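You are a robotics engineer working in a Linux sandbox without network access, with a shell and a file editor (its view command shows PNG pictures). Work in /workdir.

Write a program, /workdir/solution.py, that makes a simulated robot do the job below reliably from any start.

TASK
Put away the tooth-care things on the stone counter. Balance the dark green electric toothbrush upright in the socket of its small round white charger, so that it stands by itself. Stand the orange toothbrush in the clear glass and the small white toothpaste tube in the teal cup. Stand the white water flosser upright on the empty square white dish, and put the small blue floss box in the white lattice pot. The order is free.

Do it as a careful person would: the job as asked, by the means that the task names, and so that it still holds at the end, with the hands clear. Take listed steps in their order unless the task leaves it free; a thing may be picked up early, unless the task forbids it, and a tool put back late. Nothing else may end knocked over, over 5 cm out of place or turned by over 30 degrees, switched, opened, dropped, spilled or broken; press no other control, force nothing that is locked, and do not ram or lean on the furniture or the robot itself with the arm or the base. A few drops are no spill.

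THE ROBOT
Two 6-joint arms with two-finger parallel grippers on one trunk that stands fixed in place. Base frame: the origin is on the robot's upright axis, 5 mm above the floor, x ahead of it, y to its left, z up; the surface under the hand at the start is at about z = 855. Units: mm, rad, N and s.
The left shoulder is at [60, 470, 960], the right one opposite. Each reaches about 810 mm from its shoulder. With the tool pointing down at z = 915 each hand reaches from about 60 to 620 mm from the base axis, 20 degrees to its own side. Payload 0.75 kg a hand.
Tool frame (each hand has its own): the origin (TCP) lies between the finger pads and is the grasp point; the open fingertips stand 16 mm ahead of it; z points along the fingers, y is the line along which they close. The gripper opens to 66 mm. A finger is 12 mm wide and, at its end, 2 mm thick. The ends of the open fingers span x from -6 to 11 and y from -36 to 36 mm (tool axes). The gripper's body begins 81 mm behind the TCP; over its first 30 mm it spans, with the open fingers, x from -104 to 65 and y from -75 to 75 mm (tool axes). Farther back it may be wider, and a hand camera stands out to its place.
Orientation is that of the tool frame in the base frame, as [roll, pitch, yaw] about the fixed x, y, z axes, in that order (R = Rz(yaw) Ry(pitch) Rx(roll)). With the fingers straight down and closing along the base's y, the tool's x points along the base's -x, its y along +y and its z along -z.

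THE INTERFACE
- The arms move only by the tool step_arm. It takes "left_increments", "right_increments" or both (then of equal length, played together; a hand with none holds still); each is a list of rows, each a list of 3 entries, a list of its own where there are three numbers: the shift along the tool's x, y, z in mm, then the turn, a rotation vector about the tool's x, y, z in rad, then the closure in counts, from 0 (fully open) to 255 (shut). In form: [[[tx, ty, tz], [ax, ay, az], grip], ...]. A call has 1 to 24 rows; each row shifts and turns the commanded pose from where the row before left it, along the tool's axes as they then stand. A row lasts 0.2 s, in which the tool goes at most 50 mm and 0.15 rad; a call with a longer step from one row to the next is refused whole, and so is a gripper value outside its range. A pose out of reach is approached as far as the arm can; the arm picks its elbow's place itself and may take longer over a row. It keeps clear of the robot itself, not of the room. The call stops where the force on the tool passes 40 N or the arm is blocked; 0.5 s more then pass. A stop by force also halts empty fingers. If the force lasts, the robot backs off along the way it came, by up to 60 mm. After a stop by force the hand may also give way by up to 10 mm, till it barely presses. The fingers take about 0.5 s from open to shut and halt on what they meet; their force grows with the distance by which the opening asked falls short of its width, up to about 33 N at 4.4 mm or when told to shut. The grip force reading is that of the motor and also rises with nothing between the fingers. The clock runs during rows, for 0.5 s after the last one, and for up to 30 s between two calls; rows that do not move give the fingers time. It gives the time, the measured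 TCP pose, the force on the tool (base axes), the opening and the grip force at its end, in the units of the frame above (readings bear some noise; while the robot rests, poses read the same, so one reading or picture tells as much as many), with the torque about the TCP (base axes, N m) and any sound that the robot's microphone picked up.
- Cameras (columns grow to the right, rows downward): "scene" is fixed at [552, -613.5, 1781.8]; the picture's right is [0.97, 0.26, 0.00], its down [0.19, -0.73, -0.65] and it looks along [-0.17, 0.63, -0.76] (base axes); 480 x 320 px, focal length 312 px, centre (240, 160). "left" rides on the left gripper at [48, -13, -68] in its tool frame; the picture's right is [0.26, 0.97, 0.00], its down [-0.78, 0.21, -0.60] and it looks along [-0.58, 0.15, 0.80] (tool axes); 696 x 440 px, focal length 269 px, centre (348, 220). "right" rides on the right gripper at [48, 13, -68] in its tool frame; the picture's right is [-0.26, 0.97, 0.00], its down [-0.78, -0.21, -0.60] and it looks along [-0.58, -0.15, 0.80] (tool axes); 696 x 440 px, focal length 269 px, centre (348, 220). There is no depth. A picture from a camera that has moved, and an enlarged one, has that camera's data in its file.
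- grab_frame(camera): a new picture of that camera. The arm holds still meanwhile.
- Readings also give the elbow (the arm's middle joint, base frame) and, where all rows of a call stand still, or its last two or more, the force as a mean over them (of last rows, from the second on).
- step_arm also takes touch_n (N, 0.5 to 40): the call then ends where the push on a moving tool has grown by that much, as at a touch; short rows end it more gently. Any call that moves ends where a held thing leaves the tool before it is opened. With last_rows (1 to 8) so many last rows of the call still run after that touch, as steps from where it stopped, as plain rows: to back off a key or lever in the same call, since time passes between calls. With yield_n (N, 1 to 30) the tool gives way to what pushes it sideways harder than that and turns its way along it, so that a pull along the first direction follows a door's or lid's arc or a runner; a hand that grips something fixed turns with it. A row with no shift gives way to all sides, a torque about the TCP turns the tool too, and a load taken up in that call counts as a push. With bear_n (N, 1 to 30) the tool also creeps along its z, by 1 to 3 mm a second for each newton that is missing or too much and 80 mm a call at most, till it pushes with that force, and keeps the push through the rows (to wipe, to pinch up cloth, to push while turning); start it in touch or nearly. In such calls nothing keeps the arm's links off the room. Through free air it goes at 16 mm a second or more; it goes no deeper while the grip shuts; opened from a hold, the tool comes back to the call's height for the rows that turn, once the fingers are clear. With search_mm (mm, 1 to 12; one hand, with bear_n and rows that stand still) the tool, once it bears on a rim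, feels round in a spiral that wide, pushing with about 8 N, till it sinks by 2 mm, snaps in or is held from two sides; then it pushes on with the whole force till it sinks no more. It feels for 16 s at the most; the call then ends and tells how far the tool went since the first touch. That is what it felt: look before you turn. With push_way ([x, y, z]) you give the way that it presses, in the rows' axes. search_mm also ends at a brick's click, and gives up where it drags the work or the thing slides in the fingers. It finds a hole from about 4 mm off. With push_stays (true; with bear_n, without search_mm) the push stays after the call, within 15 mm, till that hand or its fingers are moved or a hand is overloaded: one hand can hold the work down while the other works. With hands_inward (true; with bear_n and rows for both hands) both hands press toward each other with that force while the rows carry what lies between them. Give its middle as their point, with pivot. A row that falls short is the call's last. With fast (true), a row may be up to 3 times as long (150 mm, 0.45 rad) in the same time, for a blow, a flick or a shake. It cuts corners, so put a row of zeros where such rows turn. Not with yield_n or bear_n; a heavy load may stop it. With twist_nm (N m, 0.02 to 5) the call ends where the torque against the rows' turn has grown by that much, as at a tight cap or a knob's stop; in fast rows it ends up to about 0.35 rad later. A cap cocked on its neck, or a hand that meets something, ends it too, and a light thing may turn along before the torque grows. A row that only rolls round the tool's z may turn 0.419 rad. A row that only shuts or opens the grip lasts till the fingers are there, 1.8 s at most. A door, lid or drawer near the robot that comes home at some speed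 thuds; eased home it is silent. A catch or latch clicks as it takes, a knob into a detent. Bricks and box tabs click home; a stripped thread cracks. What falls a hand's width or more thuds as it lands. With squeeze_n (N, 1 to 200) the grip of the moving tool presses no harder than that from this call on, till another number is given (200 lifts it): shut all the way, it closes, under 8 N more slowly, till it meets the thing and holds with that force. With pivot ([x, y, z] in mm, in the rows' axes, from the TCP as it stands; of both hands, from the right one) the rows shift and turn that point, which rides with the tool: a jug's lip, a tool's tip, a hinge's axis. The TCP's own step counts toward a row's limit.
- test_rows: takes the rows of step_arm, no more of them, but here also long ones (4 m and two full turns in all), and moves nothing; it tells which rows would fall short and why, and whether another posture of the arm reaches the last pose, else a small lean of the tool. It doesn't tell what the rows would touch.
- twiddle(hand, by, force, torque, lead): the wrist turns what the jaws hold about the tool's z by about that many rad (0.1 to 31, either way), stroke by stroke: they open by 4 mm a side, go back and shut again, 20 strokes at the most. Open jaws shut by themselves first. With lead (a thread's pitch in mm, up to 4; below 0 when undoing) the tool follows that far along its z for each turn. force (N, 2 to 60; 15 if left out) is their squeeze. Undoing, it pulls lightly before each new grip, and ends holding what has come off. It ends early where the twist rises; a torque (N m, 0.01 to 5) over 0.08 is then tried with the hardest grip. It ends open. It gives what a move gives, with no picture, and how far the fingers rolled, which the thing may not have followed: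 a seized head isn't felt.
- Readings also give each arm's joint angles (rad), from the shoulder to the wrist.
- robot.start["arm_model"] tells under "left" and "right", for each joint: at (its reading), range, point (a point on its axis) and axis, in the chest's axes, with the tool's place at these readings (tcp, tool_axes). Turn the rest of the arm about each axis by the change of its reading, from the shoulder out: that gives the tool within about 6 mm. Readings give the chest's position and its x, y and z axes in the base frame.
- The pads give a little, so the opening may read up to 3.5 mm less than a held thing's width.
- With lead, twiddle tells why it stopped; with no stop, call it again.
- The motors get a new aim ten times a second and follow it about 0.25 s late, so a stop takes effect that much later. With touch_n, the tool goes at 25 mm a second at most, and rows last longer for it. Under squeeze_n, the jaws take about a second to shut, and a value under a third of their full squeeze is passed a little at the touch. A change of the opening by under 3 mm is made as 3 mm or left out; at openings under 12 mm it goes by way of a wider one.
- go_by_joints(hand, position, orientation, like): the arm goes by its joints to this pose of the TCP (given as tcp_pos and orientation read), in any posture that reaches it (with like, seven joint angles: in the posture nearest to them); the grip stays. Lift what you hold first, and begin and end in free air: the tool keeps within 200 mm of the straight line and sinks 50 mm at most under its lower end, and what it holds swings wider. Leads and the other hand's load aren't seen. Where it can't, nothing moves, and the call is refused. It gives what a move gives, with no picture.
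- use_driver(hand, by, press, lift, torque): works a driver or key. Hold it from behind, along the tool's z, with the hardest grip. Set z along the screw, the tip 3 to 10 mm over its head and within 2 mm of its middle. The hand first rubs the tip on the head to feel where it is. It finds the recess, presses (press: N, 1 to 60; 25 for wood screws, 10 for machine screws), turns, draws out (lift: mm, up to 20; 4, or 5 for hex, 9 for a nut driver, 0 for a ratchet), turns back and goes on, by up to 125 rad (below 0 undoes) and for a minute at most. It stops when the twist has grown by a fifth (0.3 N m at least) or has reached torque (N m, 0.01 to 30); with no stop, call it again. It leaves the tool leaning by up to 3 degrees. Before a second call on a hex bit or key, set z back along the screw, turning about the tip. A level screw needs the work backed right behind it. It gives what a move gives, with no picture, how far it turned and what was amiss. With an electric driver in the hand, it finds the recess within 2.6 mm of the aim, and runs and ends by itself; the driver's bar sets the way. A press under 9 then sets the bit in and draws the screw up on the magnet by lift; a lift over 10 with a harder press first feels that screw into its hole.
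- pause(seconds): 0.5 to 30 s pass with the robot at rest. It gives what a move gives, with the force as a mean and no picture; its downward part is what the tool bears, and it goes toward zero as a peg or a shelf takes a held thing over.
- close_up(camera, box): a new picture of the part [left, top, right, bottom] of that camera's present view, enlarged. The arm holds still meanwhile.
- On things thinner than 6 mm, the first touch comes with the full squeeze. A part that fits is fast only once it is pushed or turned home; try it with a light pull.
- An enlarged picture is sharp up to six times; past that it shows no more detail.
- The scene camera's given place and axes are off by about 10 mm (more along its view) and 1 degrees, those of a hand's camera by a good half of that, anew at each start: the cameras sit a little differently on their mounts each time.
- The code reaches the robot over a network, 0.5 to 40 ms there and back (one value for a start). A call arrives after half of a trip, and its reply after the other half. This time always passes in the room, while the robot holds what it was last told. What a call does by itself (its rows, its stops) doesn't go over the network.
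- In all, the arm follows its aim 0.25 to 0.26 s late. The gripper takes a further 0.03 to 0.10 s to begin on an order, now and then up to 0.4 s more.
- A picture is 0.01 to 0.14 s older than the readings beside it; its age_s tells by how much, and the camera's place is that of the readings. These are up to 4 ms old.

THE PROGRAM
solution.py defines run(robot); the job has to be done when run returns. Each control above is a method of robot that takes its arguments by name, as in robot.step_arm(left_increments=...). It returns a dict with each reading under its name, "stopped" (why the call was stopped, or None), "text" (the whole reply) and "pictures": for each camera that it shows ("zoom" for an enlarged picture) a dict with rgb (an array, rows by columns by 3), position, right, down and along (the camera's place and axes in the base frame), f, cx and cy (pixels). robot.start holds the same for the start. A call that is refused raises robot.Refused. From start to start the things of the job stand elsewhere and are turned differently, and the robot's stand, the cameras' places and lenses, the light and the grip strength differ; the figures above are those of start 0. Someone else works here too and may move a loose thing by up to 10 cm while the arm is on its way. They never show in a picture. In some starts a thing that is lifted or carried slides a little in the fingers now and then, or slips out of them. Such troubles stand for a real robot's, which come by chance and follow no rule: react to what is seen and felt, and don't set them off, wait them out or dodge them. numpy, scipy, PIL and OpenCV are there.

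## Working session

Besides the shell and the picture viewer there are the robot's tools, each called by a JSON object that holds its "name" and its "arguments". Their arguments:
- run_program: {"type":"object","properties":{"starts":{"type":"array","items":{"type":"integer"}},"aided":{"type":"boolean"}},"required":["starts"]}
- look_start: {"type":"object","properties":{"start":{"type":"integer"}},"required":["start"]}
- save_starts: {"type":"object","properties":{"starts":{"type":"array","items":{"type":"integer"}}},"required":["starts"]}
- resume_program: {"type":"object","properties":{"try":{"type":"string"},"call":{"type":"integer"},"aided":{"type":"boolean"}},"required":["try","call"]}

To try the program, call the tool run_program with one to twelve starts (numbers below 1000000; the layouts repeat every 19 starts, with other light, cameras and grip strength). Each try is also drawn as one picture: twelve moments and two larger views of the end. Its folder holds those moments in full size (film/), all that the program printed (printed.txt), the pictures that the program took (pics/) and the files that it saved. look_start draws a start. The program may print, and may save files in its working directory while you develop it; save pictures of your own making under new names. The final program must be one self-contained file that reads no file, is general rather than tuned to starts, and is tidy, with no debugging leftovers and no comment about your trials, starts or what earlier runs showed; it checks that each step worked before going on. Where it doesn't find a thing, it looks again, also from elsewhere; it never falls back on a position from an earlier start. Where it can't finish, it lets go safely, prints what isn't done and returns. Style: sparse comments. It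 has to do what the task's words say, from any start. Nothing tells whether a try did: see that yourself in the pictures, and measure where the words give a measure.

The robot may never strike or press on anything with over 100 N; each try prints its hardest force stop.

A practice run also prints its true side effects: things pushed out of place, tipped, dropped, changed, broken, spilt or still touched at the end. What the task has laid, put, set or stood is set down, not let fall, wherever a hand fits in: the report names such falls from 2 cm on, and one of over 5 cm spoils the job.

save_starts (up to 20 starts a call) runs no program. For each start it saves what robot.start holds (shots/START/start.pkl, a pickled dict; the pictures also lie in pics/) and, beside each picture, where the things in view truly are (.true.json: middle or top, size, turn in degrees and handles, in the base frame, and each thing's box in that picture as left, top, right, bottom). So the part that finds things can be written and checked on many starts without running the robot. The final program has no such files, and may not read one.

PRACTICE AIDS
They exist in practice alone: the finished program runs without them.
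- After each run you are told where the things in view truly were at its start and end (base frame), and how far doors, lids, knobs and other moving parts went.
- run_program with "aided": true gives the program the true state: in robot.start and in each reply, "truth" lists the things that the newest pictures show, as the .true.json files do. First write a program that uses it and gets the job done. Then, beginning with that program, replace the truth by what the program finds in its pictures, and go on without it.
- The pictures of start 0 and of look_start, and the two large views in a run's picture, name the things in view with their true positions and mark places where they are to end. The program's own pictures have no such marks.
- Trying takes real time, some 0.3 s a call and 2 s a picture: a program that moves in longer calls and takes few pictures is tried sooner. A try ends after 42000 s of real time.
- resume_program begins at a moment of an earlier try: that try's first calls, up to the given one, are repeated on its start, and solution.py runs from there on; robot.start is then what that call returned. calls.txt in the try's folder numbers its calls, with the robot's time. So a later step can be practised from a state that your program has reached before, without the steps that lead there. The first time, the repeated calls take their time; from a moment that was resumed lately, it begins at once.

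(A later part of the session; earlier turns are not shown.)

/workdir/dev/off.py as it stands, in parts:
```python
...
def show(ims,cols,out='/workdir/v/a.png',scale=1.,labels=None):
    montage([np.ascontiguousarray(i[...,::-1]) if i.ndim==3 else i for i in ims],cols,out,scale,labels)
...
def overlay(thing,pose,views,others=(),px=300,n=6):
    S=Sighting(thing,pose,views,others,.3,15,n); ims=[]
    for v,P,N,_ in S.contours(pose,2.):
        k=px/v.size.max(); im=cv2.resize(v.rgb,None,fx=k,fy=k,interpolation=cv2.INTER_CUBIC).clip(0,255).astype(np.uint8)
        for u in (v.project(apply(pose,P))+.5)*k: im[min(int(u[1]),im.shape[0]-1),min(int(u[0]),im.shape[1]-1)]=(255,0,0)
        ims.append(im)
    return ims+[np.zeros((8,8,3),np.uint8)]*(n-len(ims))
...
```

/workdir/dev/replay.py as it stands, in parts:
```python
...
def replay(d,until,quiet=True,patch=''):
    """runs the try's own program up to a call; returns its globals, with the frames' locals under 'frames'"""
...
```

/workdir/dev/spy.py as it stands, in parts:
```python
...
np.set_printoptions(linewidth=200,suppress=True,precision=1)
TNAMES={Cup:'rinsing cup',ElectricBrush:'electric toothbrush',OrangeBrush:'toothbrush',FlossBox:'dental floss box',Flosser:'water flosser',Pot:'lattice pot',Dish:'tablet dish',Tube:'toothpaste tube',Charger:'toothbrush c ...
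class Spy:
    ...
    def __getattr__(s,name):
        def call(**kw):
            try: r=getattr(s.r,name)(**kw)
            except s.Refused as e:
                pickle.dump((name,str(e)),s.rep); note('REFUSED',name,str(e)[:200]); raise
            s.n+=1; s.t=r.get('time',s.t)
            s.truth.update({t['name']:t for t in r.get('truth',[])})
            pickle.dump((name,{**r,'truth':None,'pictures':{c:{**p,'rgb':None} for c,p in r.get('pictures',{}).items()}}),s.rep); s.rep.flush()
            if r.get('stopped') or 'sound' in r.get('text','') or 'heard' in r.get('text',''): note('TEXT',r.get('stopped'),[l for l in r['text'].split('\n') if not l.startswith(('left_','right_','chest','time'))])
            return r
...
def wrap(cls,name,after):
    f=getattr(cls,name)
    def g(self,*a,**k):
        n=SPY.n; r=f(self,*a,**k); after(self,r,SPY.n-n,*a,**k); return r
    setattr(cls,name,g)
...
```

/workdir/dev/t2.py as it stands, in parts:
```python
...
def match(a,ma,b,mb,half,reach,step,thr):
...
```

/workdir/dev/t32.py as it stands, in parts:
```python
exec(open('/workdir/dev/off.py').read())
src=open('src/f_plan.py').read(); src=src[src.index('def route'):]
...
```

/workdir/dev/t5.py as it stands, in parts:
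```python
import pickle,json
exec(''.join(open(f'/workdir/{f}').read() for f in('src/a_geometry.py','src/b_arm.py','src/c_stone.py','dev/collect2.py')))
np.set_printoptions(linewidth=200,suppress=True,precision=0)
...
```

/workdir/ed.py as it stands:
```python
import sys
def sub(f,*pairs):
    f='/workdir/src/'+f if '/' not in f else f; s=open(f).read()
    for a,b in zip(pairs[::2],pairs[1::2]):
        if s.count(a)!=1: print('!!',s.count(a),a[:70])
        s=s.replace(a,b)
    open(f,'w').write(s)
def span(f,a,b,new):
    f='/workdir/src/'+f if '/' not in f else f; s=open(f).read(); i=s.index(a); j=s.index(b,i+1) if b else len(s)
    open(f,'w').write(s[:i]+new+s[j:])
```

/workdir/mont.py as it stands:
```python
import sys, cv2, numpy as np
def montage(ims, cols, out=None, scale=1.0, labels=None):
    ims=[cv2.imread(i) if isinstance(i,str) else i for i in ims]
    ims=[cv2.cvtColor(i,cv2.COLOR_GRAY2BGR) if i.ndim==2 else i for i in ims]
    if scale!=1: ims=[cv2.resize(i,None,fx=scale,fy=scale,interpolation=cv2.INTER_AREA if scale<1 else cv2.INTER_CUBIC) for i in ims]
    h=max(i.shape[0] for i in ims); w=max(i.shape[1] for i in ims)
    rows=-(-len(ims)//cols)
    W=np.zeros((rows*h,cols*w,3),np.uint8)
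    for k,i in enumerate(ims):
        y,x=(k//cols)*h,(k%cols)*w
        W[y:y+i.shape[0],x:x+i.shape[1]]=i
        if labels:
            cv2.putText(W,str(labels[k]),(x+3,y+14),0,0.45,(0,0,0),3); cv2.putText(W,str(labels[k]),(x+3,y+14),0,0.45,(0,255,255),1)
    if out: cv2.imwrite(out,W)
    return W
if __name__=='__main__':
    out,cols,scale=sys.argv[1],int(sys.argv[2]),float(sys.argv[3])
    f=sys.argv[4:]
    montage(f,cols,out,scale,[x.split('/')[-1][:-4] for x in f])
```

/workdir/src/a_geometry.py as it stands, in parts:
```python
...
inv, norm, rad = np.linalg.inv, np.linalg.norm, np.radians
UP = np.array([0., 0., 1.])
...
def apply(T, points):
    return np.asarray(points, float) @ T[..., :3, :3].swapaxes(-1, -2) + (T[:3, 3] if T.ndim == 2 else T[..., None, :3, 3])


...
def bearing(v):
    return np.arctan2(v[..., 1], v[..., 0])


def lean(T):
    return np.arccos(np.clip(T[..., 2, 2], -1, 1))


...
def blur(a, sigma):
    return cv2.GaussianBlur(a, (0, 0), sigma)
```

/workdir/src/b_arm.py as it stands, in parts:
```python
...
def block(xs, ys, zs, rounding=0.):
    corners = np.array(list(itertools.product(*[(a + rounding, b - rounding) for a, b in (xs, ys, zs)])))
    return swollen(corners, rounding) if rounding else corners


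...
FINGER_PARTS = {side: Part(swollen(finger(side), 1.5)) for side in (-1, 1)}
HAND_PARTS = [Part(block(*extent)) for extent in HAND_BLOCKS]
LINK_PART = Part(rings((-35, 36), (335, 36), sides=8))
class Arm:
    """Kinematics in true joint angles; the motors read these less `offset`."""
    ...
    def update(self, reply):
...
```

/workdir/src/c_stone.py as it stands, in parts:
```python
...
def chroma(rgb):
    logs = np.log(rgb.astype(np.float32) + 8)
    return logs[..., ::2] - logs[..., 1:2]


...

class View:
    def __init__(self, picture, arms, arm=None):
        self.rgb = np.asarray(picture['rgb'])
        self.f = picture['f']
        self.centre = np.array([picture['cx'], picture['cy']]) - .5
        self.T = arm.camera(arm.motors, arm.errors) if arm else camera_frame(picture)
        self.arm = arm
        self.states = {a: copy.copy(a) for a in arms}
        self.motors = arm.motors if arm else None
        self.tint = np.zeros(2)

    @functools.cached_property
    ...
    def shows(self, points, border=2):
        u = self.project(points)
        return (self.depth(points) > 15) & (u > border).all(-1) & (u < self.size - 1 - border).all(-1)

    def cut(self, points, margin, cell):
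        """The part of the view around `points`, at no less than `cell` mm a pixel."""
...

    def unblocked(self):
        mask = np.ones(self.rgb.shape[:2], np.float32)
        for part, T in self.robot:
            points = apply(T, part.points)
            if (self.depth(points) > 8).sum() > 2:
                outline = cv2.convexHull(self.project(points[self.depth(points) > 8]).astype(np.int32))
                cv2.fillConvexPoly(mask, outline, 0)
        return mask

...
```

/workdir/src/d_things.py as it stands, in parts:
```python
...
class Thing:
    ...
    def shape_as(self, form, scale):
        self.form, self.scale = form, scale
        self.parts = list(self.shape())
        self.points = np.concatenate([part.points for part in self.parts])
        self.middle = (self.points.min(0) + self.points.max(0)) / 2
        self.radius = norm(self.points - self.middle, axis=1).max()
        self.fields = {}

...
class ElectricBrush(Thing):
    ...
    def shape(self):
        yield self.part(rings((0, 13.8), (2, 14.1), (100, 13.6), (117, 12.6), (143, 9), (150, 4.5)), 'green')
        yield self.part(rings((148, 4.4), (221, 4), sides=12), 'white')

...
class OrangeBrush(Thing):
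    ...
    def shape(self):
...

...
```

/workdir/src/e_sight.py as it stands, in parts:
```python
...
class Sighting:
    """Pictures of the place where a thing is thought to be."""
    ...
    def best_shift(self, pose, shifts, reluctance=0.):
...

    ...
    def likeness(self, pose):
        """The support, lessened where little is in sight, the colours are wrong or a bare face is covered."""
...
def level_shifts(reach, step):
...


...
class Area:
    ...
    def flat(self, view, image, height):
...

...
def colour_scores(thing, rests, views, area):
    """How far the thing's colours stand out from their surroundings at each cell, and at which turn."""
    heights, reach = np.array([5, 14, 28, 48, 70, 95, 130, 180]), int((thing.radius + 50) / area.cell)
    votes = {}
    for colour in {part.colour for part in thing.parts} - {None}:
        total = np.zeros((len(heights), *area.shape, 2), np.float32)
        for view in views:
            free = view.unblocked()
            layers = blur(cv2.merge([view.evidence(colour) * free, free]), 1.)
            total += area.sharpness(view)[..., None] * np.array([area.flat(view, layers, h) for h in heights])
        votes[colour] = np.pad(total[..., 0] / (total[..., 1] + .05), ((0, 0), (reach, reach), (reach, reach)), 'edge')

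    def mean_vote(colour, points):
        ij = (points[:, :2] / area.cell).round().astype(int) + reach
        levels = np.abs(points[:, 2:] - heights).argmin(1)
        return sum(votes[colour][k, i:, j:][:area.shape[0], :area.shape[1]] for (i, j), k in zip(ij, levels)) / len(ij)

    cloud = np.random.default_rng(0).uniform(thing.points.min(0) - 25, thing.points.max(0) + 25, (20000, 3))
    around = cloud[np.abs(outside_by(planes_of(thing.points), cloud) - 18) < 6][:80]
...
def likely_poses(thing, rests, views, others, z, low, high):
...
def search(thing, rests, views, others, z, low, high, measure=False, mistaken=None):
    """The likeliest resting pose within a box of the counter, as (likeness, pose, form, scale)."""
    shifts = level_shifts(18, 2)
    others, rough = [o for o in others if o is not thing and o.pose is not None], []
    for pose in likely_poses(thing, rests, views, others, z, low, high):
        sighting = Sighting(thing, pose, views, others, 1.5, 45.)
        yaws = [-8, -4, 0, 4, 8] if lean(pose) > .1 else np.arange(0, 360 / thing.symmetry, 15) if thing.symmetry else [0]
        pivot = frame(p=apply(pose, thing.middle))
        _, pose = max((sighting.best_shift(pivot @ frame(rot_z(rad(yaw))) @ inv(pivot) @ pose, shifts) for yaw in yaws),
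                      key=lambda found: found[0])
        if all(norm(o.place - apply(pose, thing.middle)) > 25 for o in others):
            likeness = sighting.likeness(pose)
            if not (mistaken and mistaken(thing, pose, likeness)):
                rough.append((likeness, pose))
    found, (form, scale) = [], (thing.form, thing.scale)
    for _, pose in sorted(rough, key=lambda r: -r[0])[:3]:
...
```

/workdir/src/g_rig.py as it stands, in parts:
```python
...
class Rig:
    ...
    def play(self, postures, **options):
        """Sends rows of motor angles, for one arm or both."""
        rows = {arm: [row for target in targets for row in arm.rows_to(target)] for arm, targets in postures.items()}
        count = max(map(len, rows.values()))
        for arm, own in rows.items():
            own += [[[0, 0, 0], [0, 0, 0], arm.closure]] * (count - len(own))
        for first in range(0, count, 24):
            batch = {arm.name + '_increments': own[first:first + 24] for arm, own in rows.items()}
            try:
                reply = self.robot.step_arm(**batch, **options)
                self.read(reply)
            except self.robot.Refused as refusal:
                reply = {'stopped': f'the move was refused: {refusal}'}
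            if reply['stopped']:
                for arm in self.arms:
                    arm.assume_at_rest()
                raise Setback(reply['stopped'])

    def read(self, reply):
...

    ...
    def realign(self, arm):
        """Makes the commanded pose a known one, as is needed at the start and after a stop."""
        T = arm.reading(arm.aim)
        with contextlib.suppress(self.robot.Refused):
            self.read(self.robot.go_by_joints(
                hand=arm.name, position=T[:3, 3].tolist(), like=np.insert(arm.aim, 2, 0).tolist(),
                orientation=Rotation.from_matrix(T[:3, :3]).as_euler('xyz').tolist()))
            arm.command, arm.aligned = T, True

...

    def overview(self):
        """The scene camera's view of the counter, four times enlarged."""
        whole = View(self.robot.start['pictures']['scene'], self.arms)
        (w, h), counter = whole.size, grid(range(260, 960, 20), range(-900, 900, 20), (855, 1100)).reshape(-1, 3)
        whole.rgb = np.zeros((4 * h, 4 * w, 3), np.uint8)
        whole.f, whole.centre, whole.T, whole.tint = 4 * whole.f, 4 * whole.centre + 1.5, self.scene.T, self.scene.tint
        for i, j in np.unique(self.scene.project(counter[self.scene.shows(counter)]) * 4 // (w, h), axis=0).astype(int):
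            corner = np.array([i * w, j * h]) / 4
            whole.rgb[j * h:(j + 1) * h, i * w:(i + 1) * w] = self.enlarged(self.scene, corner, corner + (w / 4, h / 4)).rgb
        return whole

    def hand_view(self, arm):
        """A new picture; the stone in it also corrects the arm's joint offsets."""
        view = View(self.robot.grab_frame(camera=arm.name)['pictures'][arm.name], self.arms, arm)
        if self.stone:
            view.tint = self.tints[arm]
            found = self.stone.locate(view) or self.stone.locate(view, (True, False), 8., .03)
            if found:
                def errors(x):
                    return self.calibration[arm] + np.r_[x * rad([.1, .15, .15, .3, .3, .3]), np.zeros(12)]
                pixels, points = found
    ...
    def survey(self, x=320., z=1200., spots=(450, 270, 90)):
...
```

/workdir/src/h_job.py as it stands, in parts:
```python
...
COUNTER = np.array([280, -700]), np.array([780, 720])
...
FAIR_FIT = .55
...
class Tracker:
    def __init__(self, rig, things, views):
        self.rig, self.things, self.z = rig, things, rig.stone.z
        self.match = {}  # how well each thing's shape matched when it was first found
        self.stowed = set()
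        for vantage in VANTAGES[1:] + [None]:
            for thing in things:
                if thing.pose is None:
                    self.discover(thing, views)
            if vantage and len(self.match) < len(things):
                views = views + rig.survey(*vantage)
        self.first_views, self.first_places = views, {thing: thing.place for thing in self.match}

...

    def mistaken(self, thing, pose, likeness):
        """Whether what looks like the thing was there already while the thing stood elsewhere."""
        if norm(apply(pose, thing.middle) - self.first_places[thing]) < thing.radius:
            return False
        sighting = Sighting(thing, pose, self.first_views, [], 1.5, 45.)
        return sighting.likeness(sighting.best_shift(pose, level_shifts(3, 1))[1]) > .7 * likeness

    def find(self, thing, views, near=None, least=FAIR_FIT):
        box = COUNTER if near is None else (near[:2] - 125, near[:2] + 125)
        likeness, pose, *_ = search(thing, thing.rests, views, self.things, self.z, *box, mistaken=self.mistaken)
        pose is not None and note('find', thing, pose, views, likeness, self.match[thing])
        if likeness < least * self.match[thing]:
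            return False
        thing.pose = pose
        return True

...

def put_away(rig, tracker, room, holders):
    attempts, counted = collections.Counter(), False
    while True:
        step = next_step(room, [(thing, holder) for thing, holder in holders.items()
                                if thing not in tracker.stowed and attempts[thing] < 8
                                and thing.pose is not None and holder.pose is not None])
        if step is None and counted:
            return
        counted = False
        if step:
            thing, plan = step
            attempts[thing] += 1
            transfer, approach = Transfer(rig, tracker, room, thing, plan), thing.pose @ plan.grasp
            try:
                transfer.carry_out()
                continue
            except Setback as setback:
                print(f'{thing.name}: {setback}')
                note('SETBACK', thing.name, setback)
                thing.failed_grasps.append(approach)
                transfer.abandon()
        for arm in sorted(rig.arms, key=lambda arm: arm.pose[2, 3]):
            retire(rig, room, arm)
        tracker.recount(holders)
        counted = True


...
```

View /workdir/v/b.png

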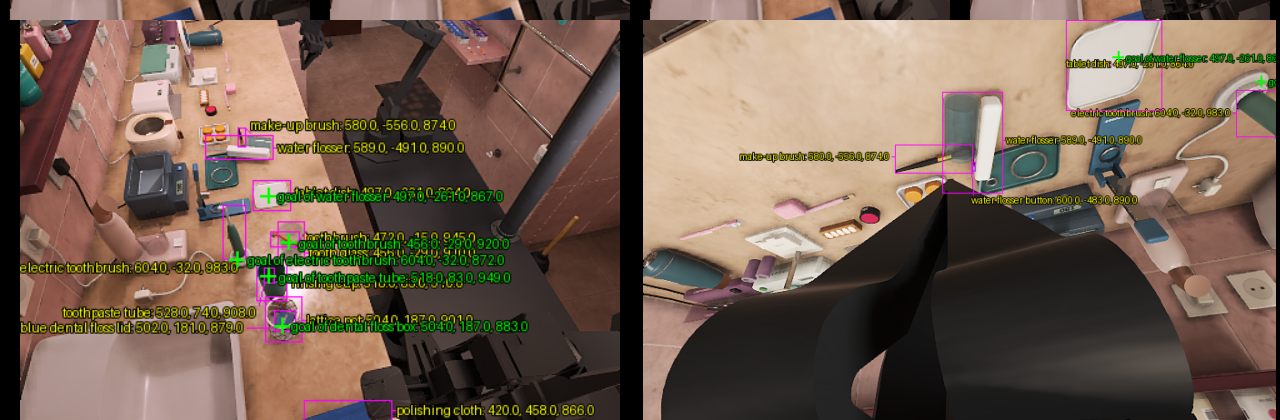

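```bash
cd /workdir && df -h . | tail -1 && cat >> dev/spy.py <<'EOF'
SOLIDS=[LINK_PART,*HAND_PARTS,*FINGER_PARTS.values()]
def dump(tag,tracker,thing,views,**more):
    os.makedirs('dumps',exist_ok=True)
    V=[dict(png=cv2.imencode('.png',v.rgb,[cv2.IMWRITE_PNG_COMPRESSION,1])[1],f=v.f,centre=v.centre,T=v.T,tint=v.tint,arm=v.arm and v.arm.name,robot=[(SOLIDS.index(p),T) for p,T in v.robot]) for v in views]
    TH=[(type(t).__name__,t.form,t.scale,t.pose,tracker.match.get(t),t in tracker.stowed) for t in tracker.things]
    pickle.dump(dict(views=V,things=TH,thing=type(thing).__name__,z=tracker.z,truth=dict(SPY.truth),arms=[(a.errors,a.motors,a.opening) for a in tracker.rig.arms],**more),open('dumps/%04d_%s_%s.pkl'%(SPY.n,tag,type(thing).__name__),'wb'))
def before(cls,name,f):
    g=getattr(cls,name)
    def h(self,*a,**k): f(self,*a,**k); return g(self,*a,**k)
    setattr(cls,name,h)
before(Tracker,'refit_held',lambda s,arm,t,views,*a: dump('held',s,t,views))
before(Tracker,'find',lambda s,t,views,near=None,**k: near is None and len(views)<8 and dump('find',s,t,views))
wrap(Tracker,'__init__',lambda s,*a: dump('first',s,None,s.first_views))
EOF
cat >> dev/off.py <<'EOF'
import types
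SOLIDS=[LINK_PART,*HAND_PARTS,*FINGER_PARTS.values()]
note=lambda *a:0
def undump(f,first=False):
    D=pickle.load(open(f,'rb')); d=os.path.dirname(os.path.dirname(f)); views=[]
    start=pickle.load(open(d+'/replies.pkl','rb')); arms=[Arm(n,start) for n in('left','right')]
    for a,(e,m,o) in zip(arms,D['arms']): a.errors,a.motors,a.opening=e,m,o
    for x in D['views']:
        v=View.__new__(View); v.__dict__.update(x); v.rgb=cv2.imdecode(v.png,1); v.robot=[(SOLIDS[k],T) for k,T in v.robot]; views.append(v)
    tr=Tracker.__new__(Tracker); tr.things=[]; tr.match={}; tr.stowed=set(); tr.z=D['z']; tr.rig=types.SimpleNamespace(arms=arms)
    for n,form,scale,pose,m,st in D['things']:
        t=globals()[n](); t.shape_as(form,scale); t.pose=pose; tr.things.append(t); tr.match[t]=m
        if st: tr.stowed.add(t)
    thing=next((t for t in tr.things if type(t).__name__==D['thing']),None)
    if first:
        t0,_,tr.first_views,_=undump(glob.glob(d+'/dumps/*first*')[0]); tr.first=t0
        tr.first_places={t:o.place for t,o in zip(tr.things,t0.things) if o.pose is not None}
    return tr,thing,views,D['truth']
EOF
cat > dev/t33.py <<'EOF'
import sys; sys.path.insert(0,'/workdir/dev'); sys.path.insert(0,'/workdir')
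from replay import *
import types
d='/workdir/runs/016_start70'
G=replay(d,51); F=G['F']; tr=G['frames']['put_away']['tracker']; rig=tr.rig; holders=G['frames']['put_away']['holders']
R=[]
while True:
    try: n,r=pickle.load(F.f)
    except EOFError: break
    if isinstance(r,str): continue
    F.n+=1
    for c,p in r['pictures'].items():
        f=F.pics[c].pop(0)
        if F.n>476: p['rgb']=cv2.imread(f)[...,::-1].copy()
    if F.n>476: R.append((n,r))
class F2:
    start=F.start; Refused=F.Refused
    def __getattr__(s,name):
        def call(**k):
            while R[0][0] in('step_arm','go_by_joints'): s.last=R.pop(0)[1]; rig.read(s.last)
            return s.last if name in('step_arm','go_by_joints') else R.pop(0)[1]
        return call
rig.robot=F2()
views=[rig.overview()]+rig.survey()
src=open('dev/spy.py').read(); src=src[src.index('SOLIDS='):src.index('def before')]
G.update(os=os,pickle=pickle,SPY=types.SimpleNamespace(n=49,truth={'water flosser':dict(centre=[589,-491,890],tilt=89)})); exec(src,G); os.chdir(d)
G['dump']('first',tr,None,tr.first_views); G['SPY'].n=503
for t in holders:
    if t.name!='water flosser': t.pose=None
G['dump']('find',tr,tr.things[4],views)
EOF
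python3 dev/t33.py; ls -la runs/016_start70/dumps; cat > dev/t34.py <<'EOF'
exec(open('/workdir/dev/off.py').read())
tr,t,views,truth=undump('runs/016_start70/dumps/0503_find_Flosser.pkl')
others=[o for o in tr.things if o is not t and o.pose is not None]
for rests in t.rests,t.rests[1:]:
  for p in likely_poses(t,rests,views,others,tr.z,*COUNTER): print(apply(p,t.middle),np.degrees([lean(p),bearing(p[:3,2]),bearing(p[:3,0])]))
  print()
P=block((470,720),(-570,-420),(860,920))
show([v.cut(P,0,.3).rgb.astype(np.uint8) for v in views if v.shows(P).sum()>3],3,scale=1.5)
EOF
python3 dev/t34.py
```

```text
/dev/vda        252G  9.3G   72G  12% /
total 17824
drwxr-xr-x 2 agent agent     4096 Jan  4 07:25 .
drwxr-xr-x 6 agent agent     4096 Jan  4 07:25 ..
-rw-r--r-- 1 agent agent 12569465 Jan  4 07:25 0049_first_NoneType.pkl
-rw-r--r-- 1 agent agent  5670583 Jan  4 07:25 0503_find_Flosser.pkl
[ 631.19 -432.81  886.57] [ 90.  26. -64.]
[ 651.19 -408.81  886.57] [ 90.  38. 128.]
[ 663.19 -468.81  886.57] [ 90.   2. -88.]
[ 603.19 -420.81  886.57] [ 90.  26. -64.]
[ 675.19 -428.81  886.57] [ 90.  26. -64.]
[ 635.19 -372.81  886.57] [ 90.  66. -24.]
[ 599.19 -388.81  886.57] [ 90.  70. 160.]
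[ 599.19 -312.81  886.57] [ 90. -18.  72.]
[ 627.19 -464.81  886.57] [ 90.  10. -80.]
[479.19  55.19 886.57] [  90.  -30. -120.]
[ 675.19 -324.81  886.57] [ 90. 170.  80.]
[ 587.19 -352.81  886.57] [ 90.  86. 176.]

[ 631.19 -432.81  886.57] [ 90.  26. -64.]
[ 651.19 -408.81  886.57] [ 90.  38. 128.]
[ 663.19 -468.81  886.57] [ 90.   2. -88.]
[ 603.19 -420.81  886.57] [ 90.  26. -64.]
[ 675.19 -428.81  886.57] [ 90.  26. -64.]
[ 635.19 -372.81  886.57] [ 90.  66. -24.]
[ 599.19 -388.81  886.57] [ 90.  70. 160.]
[ 599.19 -312.81  886.57] [ 90. -18.  72.]
[ 627.19 -464.81  886.57] [ 90.  10. -80.]
[479.19  55.19 886.57] [  90.  -30. -120.]
[ 675.19 -324.81  886.57] [ 90. 170.  80.]
[ 587.19 -352.81  886.57] [ 90.  86. 176.]
```

View /workdir/v/a.png

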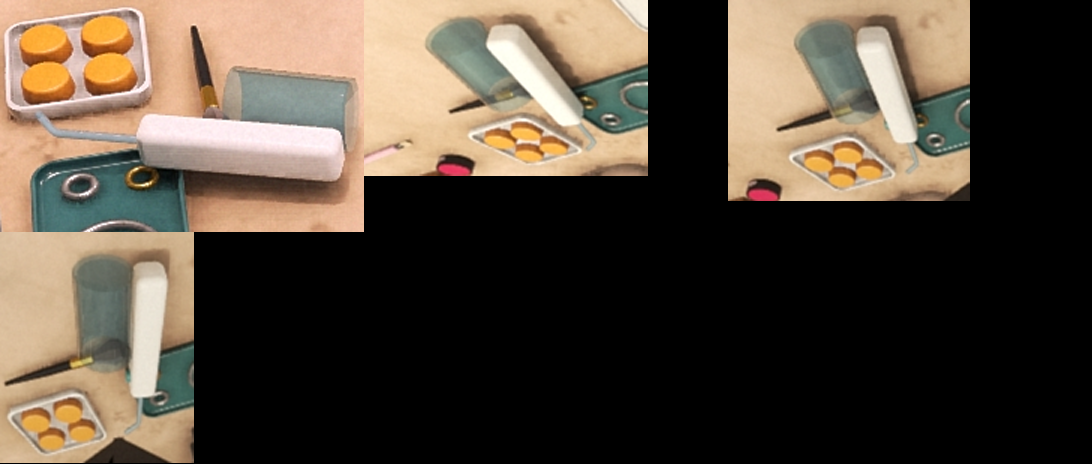

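```bash
cd /workdir && python3 - <<'EOF'
from ed import *
sub('src/c_stone.py','''class View:
    def __init__''','''class View:
    unchanged = None  # the pixels that show what they showed at the start

    def __init__''',
'''    def unblocked(self):
        mask = np.ones(self.rgb.shape[:2], np.float32)
        for part, T in self.robot:
''','''    def unblocked(self, solids=()):
        mask = np.ones(self.rgb.shape[:2], np.float32)
        for part, T in [*self.robot, *solids]:
''')
sub('src/e_sight.py','''    votes = {}
''','''    votes, news = {}, 1
    if views[0].unchanged is not None:
        news = 1 - .85 * np.array([area.flat(views[0], views[0].unchanged, h) for h in heights])
''','np.pad(total[..., 0] / (total[..., 1] + .05), ((0, 0), (reach, reach), (reach, reach)), \'edge\')',
'np.pad(news * total[..., 0] / (total[..., 1] + .05), [(0, 0)] + [(reach, reach)] * 2, \'edge\')',
'''    shifts = level_shifts(18, 2)
    others, rough''','''    others, rough''',
'''        yaws = [-8, -4, 0, 4, 8] if lean(pose) > .1 else np.arange(0, 360 / thing.symmetry, 15) if thing.symmetry else [0]
''','''        yaws, shifts = np.arange(0, 360 / thing.symmetry, 15) if thing.symmetry else [0], level_shifts(18, 2)
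        if lean(pose) > .1:
            yaws, shifts = range(-8, 9, 4), np.concatenate([level_shifts(15, 2.5) + z * UP for z in (0, 5, 10)])
''')
span('src/h_job.py','    def mistaken','        likeness, pose, *_ = search','''    def overview(self):
        view, first = self.rig.overview(), self.first_views[0]
        same = norm(chroma(blur(view.rgb, 2.)) - chroma(blur(first.rgb, 2.)), axis=-1) < .06
        return view, same

    def mistaken(self, thing, pose, likeness):
        """Whether what looks like the thing was there already while the thing stood elsewhere."""
        if norm(apply(pose - self.first_poses[thing], thing.middle)) < thing.radius:
            return False
        sighting = Sighting(thing, pose, self.first_views, [], 1.5, 45.)
        return sighting.likeness(sighting.best_shift(pose, level_shifts(3, 1))[1]) > .7 * likeness

    def find(self, thing, views, near=None, least=FAIR_FIT):
        """Seeks a thing that has been moved; the first of the views is an overview."""
        now, then = views[0], self.first_views[0]
        same = norm(chroma(blur(now.rgb, 2.)) - chroma(blur(then.rgb, 2.)), axis=-1) < .06
        now.unchanged = cv2.erode(same * then.unblocked((part, self.first_poses[thing]) for part in thing.parts),
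                                  np.ones((7, 7)))
        box = COUNTER if near is None else (near[:2] - 125, near[:2] + 125)
''')
span('src/h_job.py','    def overview(self)','    def mistaken','')
sub('src/h_job.py','self.first_views, self.first_places = views, {thing: thing.place for thing in self.match}','self.first_views, self.first_poses = views, {thing: thing.pose for thing in self.match}')
sub('dev/off.py','tr.first_places={t:o.place for','tr.first_poses={t:o.pose for')
EOF
cat > dev/t34.py <<'EOF'
exec(open('/workdir/dev/off.py').read())
tr,t,views,truth=undump('runs/016_start70/dumps/0503_find_Flosser.pkl',True)
others=[o for o in tr.things if o is not t and o.pose is not None]
def note(tag,t,pose,views,*a): global P; P=pose; print(apply(pose,t.middle),a)
t0=time.time(); print(tr.find(t,views),time.time()-t0)
for p in likely_poses(t,t.rests,views,others,tr.z,*COUNTER): print(apply(p,t.middle),np.degrees([lean(p),bearing(p[:3,2]),bearing(p[:3,0])]))
show(overlay(t,P,views,others,300,3)+[cv2.resize((views[0].rgb*(1-.7*views[0].unchanged[...,None])).astype(np.uint8),None,fx=.3,fy=.3)],4)
EOF
python3 dev/t34.py
```

```text
[ 592.34 -420.47  896.79] (np.float64(0.1921967284673004), np.float64(0.7660538371952477))
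False 5.4374213218688965
[ 607.19 -432.81  886.57] [ 90.  26. -64.]
[ 631.19 -452.81  886.57] [ 90.  22. 112.]
[ 587.19 -408.81  886.57] [ 90.  62. 152.]
[ 659.19 -464.81  886.57] [ 90.   2. -88.]
[ 531.19 -412.81  977.25] [  0.   0. -80.]
[479.19  55.19 886.57] [ 90.  86. 176.]
[ 523.19 -500.81  886.57] [  90. -154.  -64.]
[531.19 127.19 886.57] [ 90. -58.  32.]
[531.19  39.19 886.57] [ 90.  42. -48.]
[ 487.19 -408.81  977.25] [   0.    0. -100.]
[ 515.19 -468.81  886.57] [ 90. 178.  88.]
[499.19 127.19 886.57] [  90. -102.  168.]
```

View /workdir/v/a.png

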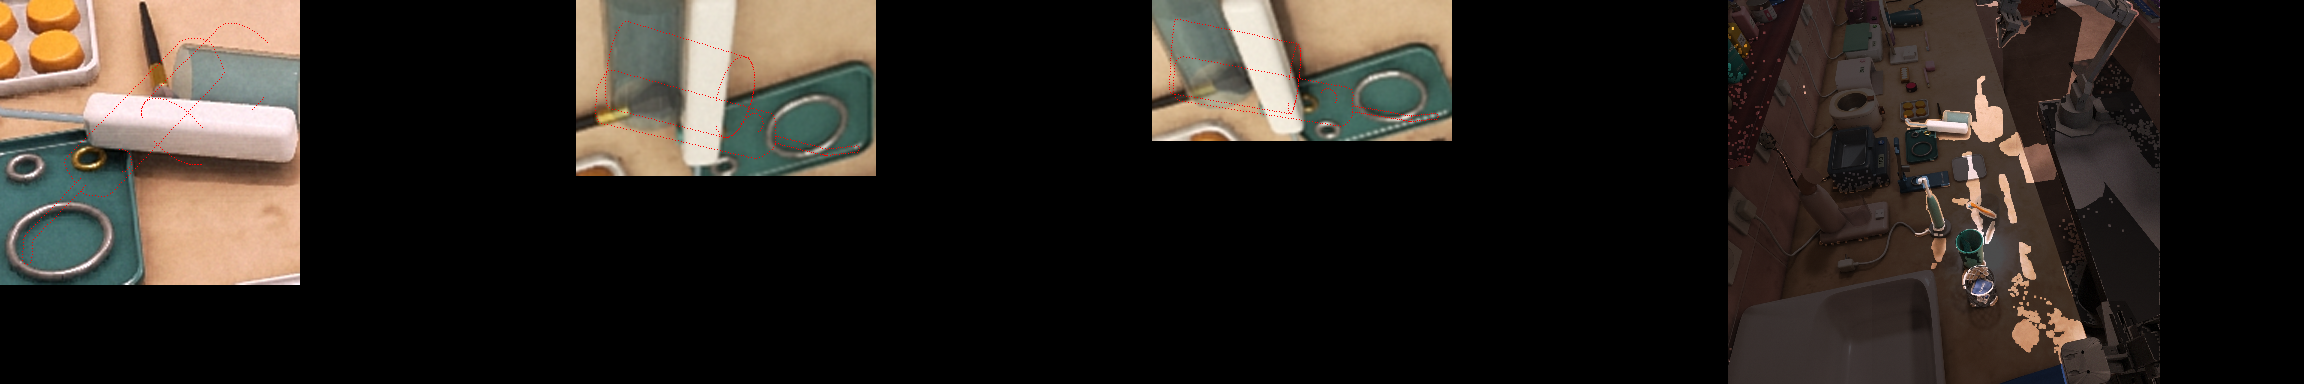

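```bash
cd /workdir && ls && wc -l src/*.py && cat build.sh
```

```text
build.sh
dev
ed.py
lg.sh
lr.sh
mont.py
par.sh
pics
runs
shots
solution.py
src
start0
v
  115 src/a_geometry.py
  193 src/b_arm.py
  252 src/c_stone.py
  218 src/d_things.py
  260 src/e_sight.py
  297 src/f_plan.py
  190 src/g_rig.py
  489 src/h_job.py
 2014 total
#!/bin/bash
# concatenates src (+ dev extras) into solution.py
cd /workdir; cat src/*.py "$@" > solution.py; python3 -c "import ast;ast.parse(open('solution.py').read())" && wc -l solution.py
```

```bash
cd /workdir && cat src/a_geometry.py src/b_arm.py
```

```text
"""Puts away the tooth-care things on the stone counter.

The pattern of the stone serves as a map that gives every picture's true viewpoint and calibrates both arms.
Things are found and followed by fitting their shapes to several pictures. Units: mm, rad, N.
"""
import collections
import contextlib
import copy
import functools
import itertools

import cv2
import numpy as np
from scipy.ndimage import map_coordinates
from scipy.optimize import least_squares
from scipy.sparse.csgraph import dijkstra
from scipy.spatial import ConvexHull
from scipy.spatial.transform import Rotation

inv, norm, rad = np.linalg.inv, np.linalg.norm, np.radians
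UP = np.array([0., 0., 1.])


# ---------------------------------------------------------------- geometry

def turn(vector):
    return cv2.Rodrigues(np.asarray(vector, float))[0]


def turns(vectors):
    return Rotation.from_rotvec(vectors).as_matrix()


def turn_vector(R):
    return Rotation.from_matrix(R).as_rotvec()


def about(axis, angle):
    R = np.zeros(np.shape(angle) + (3, 3))
    i, j = (axis + 1) % 3, (axis + 2) % 3
    R[..., axis, axis] = 1
    R[..., i, i] = R[..., j, j] = np.cos(angle)
    R[..., j, i] = np.sin(angle)
    R[..., i, j] = -R[..., j, i]
    return R


rot_x, rot_y, rot_z = (functools.partial(about, axis) for axis in range(3))


def frame(R=np.eye(3), p=(0, 0, 0)):
    T = np.zeros(np.broadcast_shapes(R.shape[:-2], np.shape(p)[:-1]) + (4, 4))
    T[..., :3, :3], T[..., :3, 3], T[..., 3, 3] = R, p, 1
    return T


def shifted(T, by):
    return frame(p=by) @ T


def backed(T, by):
    return T @ frame(p=-by * UP)


def nudged(T, step):
    return T @ frame(turn(step[:3]), step[3:6])


def apply(T, points):
    return np.asarray(points, float) @ T[..., :3, :3].swapaxes(-1, -2) + (T[:3, 3] if T.ndim == 2 else T[..., None, :3, 3])


def unit(v):
    return v / (norm(v, axis=-1, keepdims=True) + 1e-12)


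def apart(A, B):
    return norm(A[:3, 3] - B[:3, 3]), np.arccos(np.clip(((A[:3, :3] * B[:3, :3]).sum() - 1) / 2, -1, 1))


def differ(A, B, mm, angle):
    return np.greater(apart(A, B), (mm, angle)).any()


def between(A, B, mm, angle):
    distance, swing = apart(A, B)
    n = int(max(distance / mm, swing / angle)) + 1
    w = turn_vector(A[:3, :3].T @ B[:3, :3])
    return [frame(A[:3, :3] @ turn(w * s), A[:3, 3] * (1 - s) + B[:3, 3] * s) for s in np.arange(1, n + 1) / n]


def pointing(yaw, pitch, roll=0.):
    return rot_z(yaw) @ rot_y(np.pi / 2 + pitch) @ rot_z(roll)


def bearing(v):
    return np.arctan2(v[..., 1], v[..., 0])


def lean(T):
    return np.arccos(np.clip(T[..., 2, 2], -1, 1))


def grid(*axes):
    return np.stack(np.meshgrid(*axes, indexing='ij'), -1).astype(float)


def combinations(*axes):
    return grid(*axes).reshape(-1, len(axes)).T


def blur(a, sigma):
    return cv2.GaussianBlur(a, (0, 0), sigma)


# ---------------------------------------------------------------- convex parts

def rings(*levels, at=(0, 0), sides=24):
    """Level ellipses, each given as (z, radius) or (z, x radius, y radius)."""
    a = np.linspace(0, 2 * np.pi, sides, endpoint=False)
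    return np.concatenate([np.c_[at[0] + r[0] * np.cos(a), at[1] + r[-1] * np.sin(a), np.full(sides, z)]
                           for z, *r in levels])


def block(xs, ys, zs, rounding=0.):
    corners = np.array(list(itertools.product(*[(a + rounding, b - rounding) for a, b in (xs, ys, zs)])))
    return swollen(corners, rounding) if rounding else corners


def swollen(points, radius):
    ball = unit(np.array([d for d in itertools.product((-1., 0, 1), repeat=3) if any(d)]))
    return (np.asarray(points, float)[:, None] + radius * ball).reshape(-1, 3)


def planes_of(points):
    return np.unique(ConvexHull(points).equations.round(4), axis=0)


def outside_by(planes, points):
    return (points @ planes[:, :3].T + planes[:, 3]).max(-1)


def stretch_inside(planes, starts, end):
    """For each line from a start to `end`, the fractions at which it enters and leaves a convex body."""
    height = starts @ planes[:, :3].T + planes[:, 3]
    rate = (end - starts) @ planes[:, :3].T + 1e-9
    t = -height / rate
    return np.where(rate < 0, t, 0).max(1).clip(0), np.where(rate > 0, t, 1).min(1).clip(max=1)


class Part:
    def __init__(self, points, colour=None, cavity=None, rims=(), clear=False):
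        self.points, self.colour, self.rims, self.clear = points, colour, rims, clear
        self.planes = planes_of(points)
        self.cavity = None if cavity is None else planes_of(cavity)
        self.middle = (points.min(0) + points.max(0)) / 2
        self.radius = norm(points - self.middle, axis=1).max()

    def distance(self, points, hollow=True):
        d = outside_by(self.planes, points)
        return np.maximum(d, -outside_by(self.cavity, points)) if hollow and self.cavity is not None else d

    def hides(self, points, eye):
        rays = unit(points - eye)
        if self.clear or norm(np.cross(rays, self.middle - eye), axis=1).min() > self.radius:
            return np.zeros(len(points), bool)
        a, b = stretch_inside(self.planes + [0, 0, 0, .4], points, eye)
        if self.cavity is None:
            return b > a
        c, d = stretch_inside(self.cavity - [0, 0, 0, .4], points, eye)
        return (b > a) & ((c > a) | (d < b))


# ---------------------------------------------------------------- arm model

UPPER_ARM, FOREARM, HAND, ELBOW_BEND = 305.85, 300., 199.8, 0.196
FULL_OPENING, SHUT = 66., 2.3
STRETCHED = .92  # with a straighter elbow, the friction of the joints reads like a blow
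FINGER = [(16, 1, 9, 0, 1.5), (0, -6, 13, 0, 8), (-20, -15, 19, 2, 17), (-40, -24, 25, 4, 25),
          (-57, -28, 30, 5, 27), (-75, -21, 22, 5, 27)]
HAND_BLOCKS = [((-22, 28), (-76, 76), (-103, -72)), ((-38, 35), (-32, 32), (-215, -95)),
               ((-105, -52), (-23, 23), (-128, -81)), ((-70, -30), (-20, 20), (-125, -100)),
               ((30, 66), (-28, 28), (-95, -58))]


def finger(side):
    return np.array([[x, side * y, z] for z, x0, x1, y0, y1 in FINGER for x in (x0, x1) for y in (y0, y1)], float)


FINGER_PARTS = {side: Part(swollen(finger(side), 1.5)) for side in (-1, 1)}
HAND_PARTS = [Part(block(*extent)) for extent in HAND_BLOCKS]
LINK_PART = Part(rings((-35, 36), (335, 36), sides=8))


class Arm:
    """Kinematics in true joint angles; the motors read these less `offset`."""
    SPREAD = np.r_[rad([1., 1, 1, 3, 3, 3]), rad([.4] * 3), 6, 6, 15, .003, .008, 1e-4, 2, 2, 2]

    def __init__(self, name, start):
        self.name = name
        self.side = 1 if name == 'left' else -1
        model = start['arm_model'][name]
        self.shoulder = np.add(model['point'][1], start['chest position'])
        self.low, self.high = np.delete(model['range'], 2, 0).T
        self.errors = np.zeros(18)  # joint offsets, camera mount, base
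        self.update(start)
        self.mount = inv(self.reading(self.motors)) @ camera_frame(start['pictures'][name])
        self.closure = self.load = 0
        self.assume_at_rest()

    def assume_at_rest(self):
        self.aim = self.target = self.motors
        self.command, self.aligned = self.reading(self.aim), False
        self.drag = np.zeros(6)  # the way that each joint last went, from -1 to 1
        self.trim = np.zeros((2, 6))  # what it was found to lack, going back and going forward

    def aim_at(self, target):
        """The motor angles to ask for, so that the joints get to `target` against friction and weight."""
        self.drag = np.clip(self.drag + (target - self.target) / .001, -1, 1)
        self.trim = self.trim * np.exp(-np.abs(target - self.target).max() / .7)
        self.target = target
        heights = apply(self.reading(target + np.eye(7, 6, -1) / 1000), [-HAND * UP, 0 * UP])[..., 2]
        wrist_levers, tool_levers = (heights[1:] - heights[0]).T
        weight = wrist_levers * [0, 42, 35, 0, 0, 0] + tool_levers * np.add([0, 7, -8, 38, 25, 0], self.load)
        friction = np.array([3, 6 + .6 * abs(weight[1]), 8, 3, 3.7, 3])
        self.aim = target + (weight + friction * self.drag) / 1000 + (self.trim * [1 - self.drag, 1 + self.drag]).sum(0) / 2
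        return self.aim

    def rows_to(self, target):
        for T in between(self.command, self.reading(self.aim_at(target)), 49, .148):
            step = inv(self.command) @ T
            shift, spin = step[:3, 3].round(1), turn_vector(step[:3, :3]).round(4)  # as the robot rounds them
            self.command = self.command @ frame(turn(spin), shift)
            yield [shift.tolist(), spin.tolist(), self.closure]

    def update(self, reply):
        T = frame(Rotation.from_euler('xyz', reply[self.name + '_orientation']).as_matrix(),
                  reply[self.name + '_tcp_pos'])
        angles = np.delete(reply[self.name + '_joint angles'], 2)

        def misfit(q):
            D = inv(T) @ self.reading(q)
            return np.r_[D[:3, 3] / .1, D[[2, 0, 1], [1, 2, 0]] / 4e-4, (q - angles) / 1e-3]
        self.motors = least_squares(misfit, angles, method='lm').x
        self.opening = reply[self.name + '_grip_width']
        self.force = np.array(reply[self.name + '_ft_force'])

    @property
    def offset(self):
        return self.errors[:6]

    @property
    def q(self):
        return self.motors + self.offset

    @property
    def pose(self):
        return self.tool(self.q)

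    def shortfall(self, point=(0, 0, 0)):
        return apply(self.tool(self.target + self.offset), point) - apply(self.pose, point)

    def base(self, errors=None):
        return nudged(frame(p=self.shoulder), (self.errors if errors is None else errors)[12:])

    def links(self, q, base):
        """Frames of the upper arm, the forearm and the tool, for one posture or many."""
        a, b, c, d, e, f = np.moveaxis(q, -1, 0)
        waist = base @ frame(rot_z(-self.side * a))
        upper = waist @ frame(rot_y(b + ELBOW_BEND))
        fore = upper @ frame(rot_y(c - ELBOW_BEND), UPPER_ARM * UP)
        wrist = fore @ frame(rot_z(-self.side * d) @ rot_y(e) @ rot_z(-self.side * f), FOREARM * UP)
        return upper, fore, wrist @ frame(p=HAND * UP)

    def tool(self, q):
        return self.links(q, self.base())[2]

    def reading(self, motors):
        return self.links(motors, frame(p=self.shoulder))[2]

    def camera(self, motors, errors):
        return nudged(self.links(motors + errors[:6], self.base(errors))[2] @ self.mount, errors[6:12])

    def posture(self, T):
        """The joint angles for one tool pose or many, and how far they keep from the limits (rad)."""
        T = inv(self.base()) @ T
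        w = T[..., :3, 3] - T[..., :3, 2] * HAND
        c = ((w * w).sum(-1) - UPPER_ARM ** 2 - FOREARM ** 2) / (2 * UPPER_ARM * FOREARM)
        bend = np.arccos(np.clip(c, -1, 1))
        lift = (np.arctan2(norm(w[..., :2], axis=-1), w[..., 2])
                - np.arctan2(FOREARM * np.sin(bend), UPPER_ARM + FOREARM * np.cos(bend)))
        M = rot_y(-lift - bend) @ rot_z(-bearing(w)) @ T[..., :3, :3]
        q = np.stack([-self.side * bearing(w), lift - ELBOW_BEND, bend + ELBOW_BEND, -self.side * bearing(M[..., 2]),
                      np.arccos(np.clip(M[..., 2, 2], -1, 1)), -self.side * np.arctan2(M[..., 2, 1], -M[..., 2, 0])], -1)
        spare = (np.minimum(q - self.low, self.high - q) - np.abs(self.offset)).min(-1) - .04
        return q, np.minimum(spare, np.minimum(bend, q[..., 4]) - .18)

    def looking(self, place, target, roll=0.):
        """The tool pose at `place` that has `target` in the free part of the hand camera's view."""
        d = unit(target - place)
        return frame(pointing(bearing(d), -np.arcsin(d[..., 2]), roll) @ rot_y(rad(10)), place)

    def solids(self, q=None):
        upper, fore, tool = self.links(self.q if q is None else q, self.base())
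        return ([(LINK_PART, upper), (LINK_PART, fore)] + [(part, tool) for part in HAND_PARTS]
                + [(part, tool @ frame(p=[0, side * self.opening / 2, 0])) for side, part in FINGER_PARTS.items()])
```

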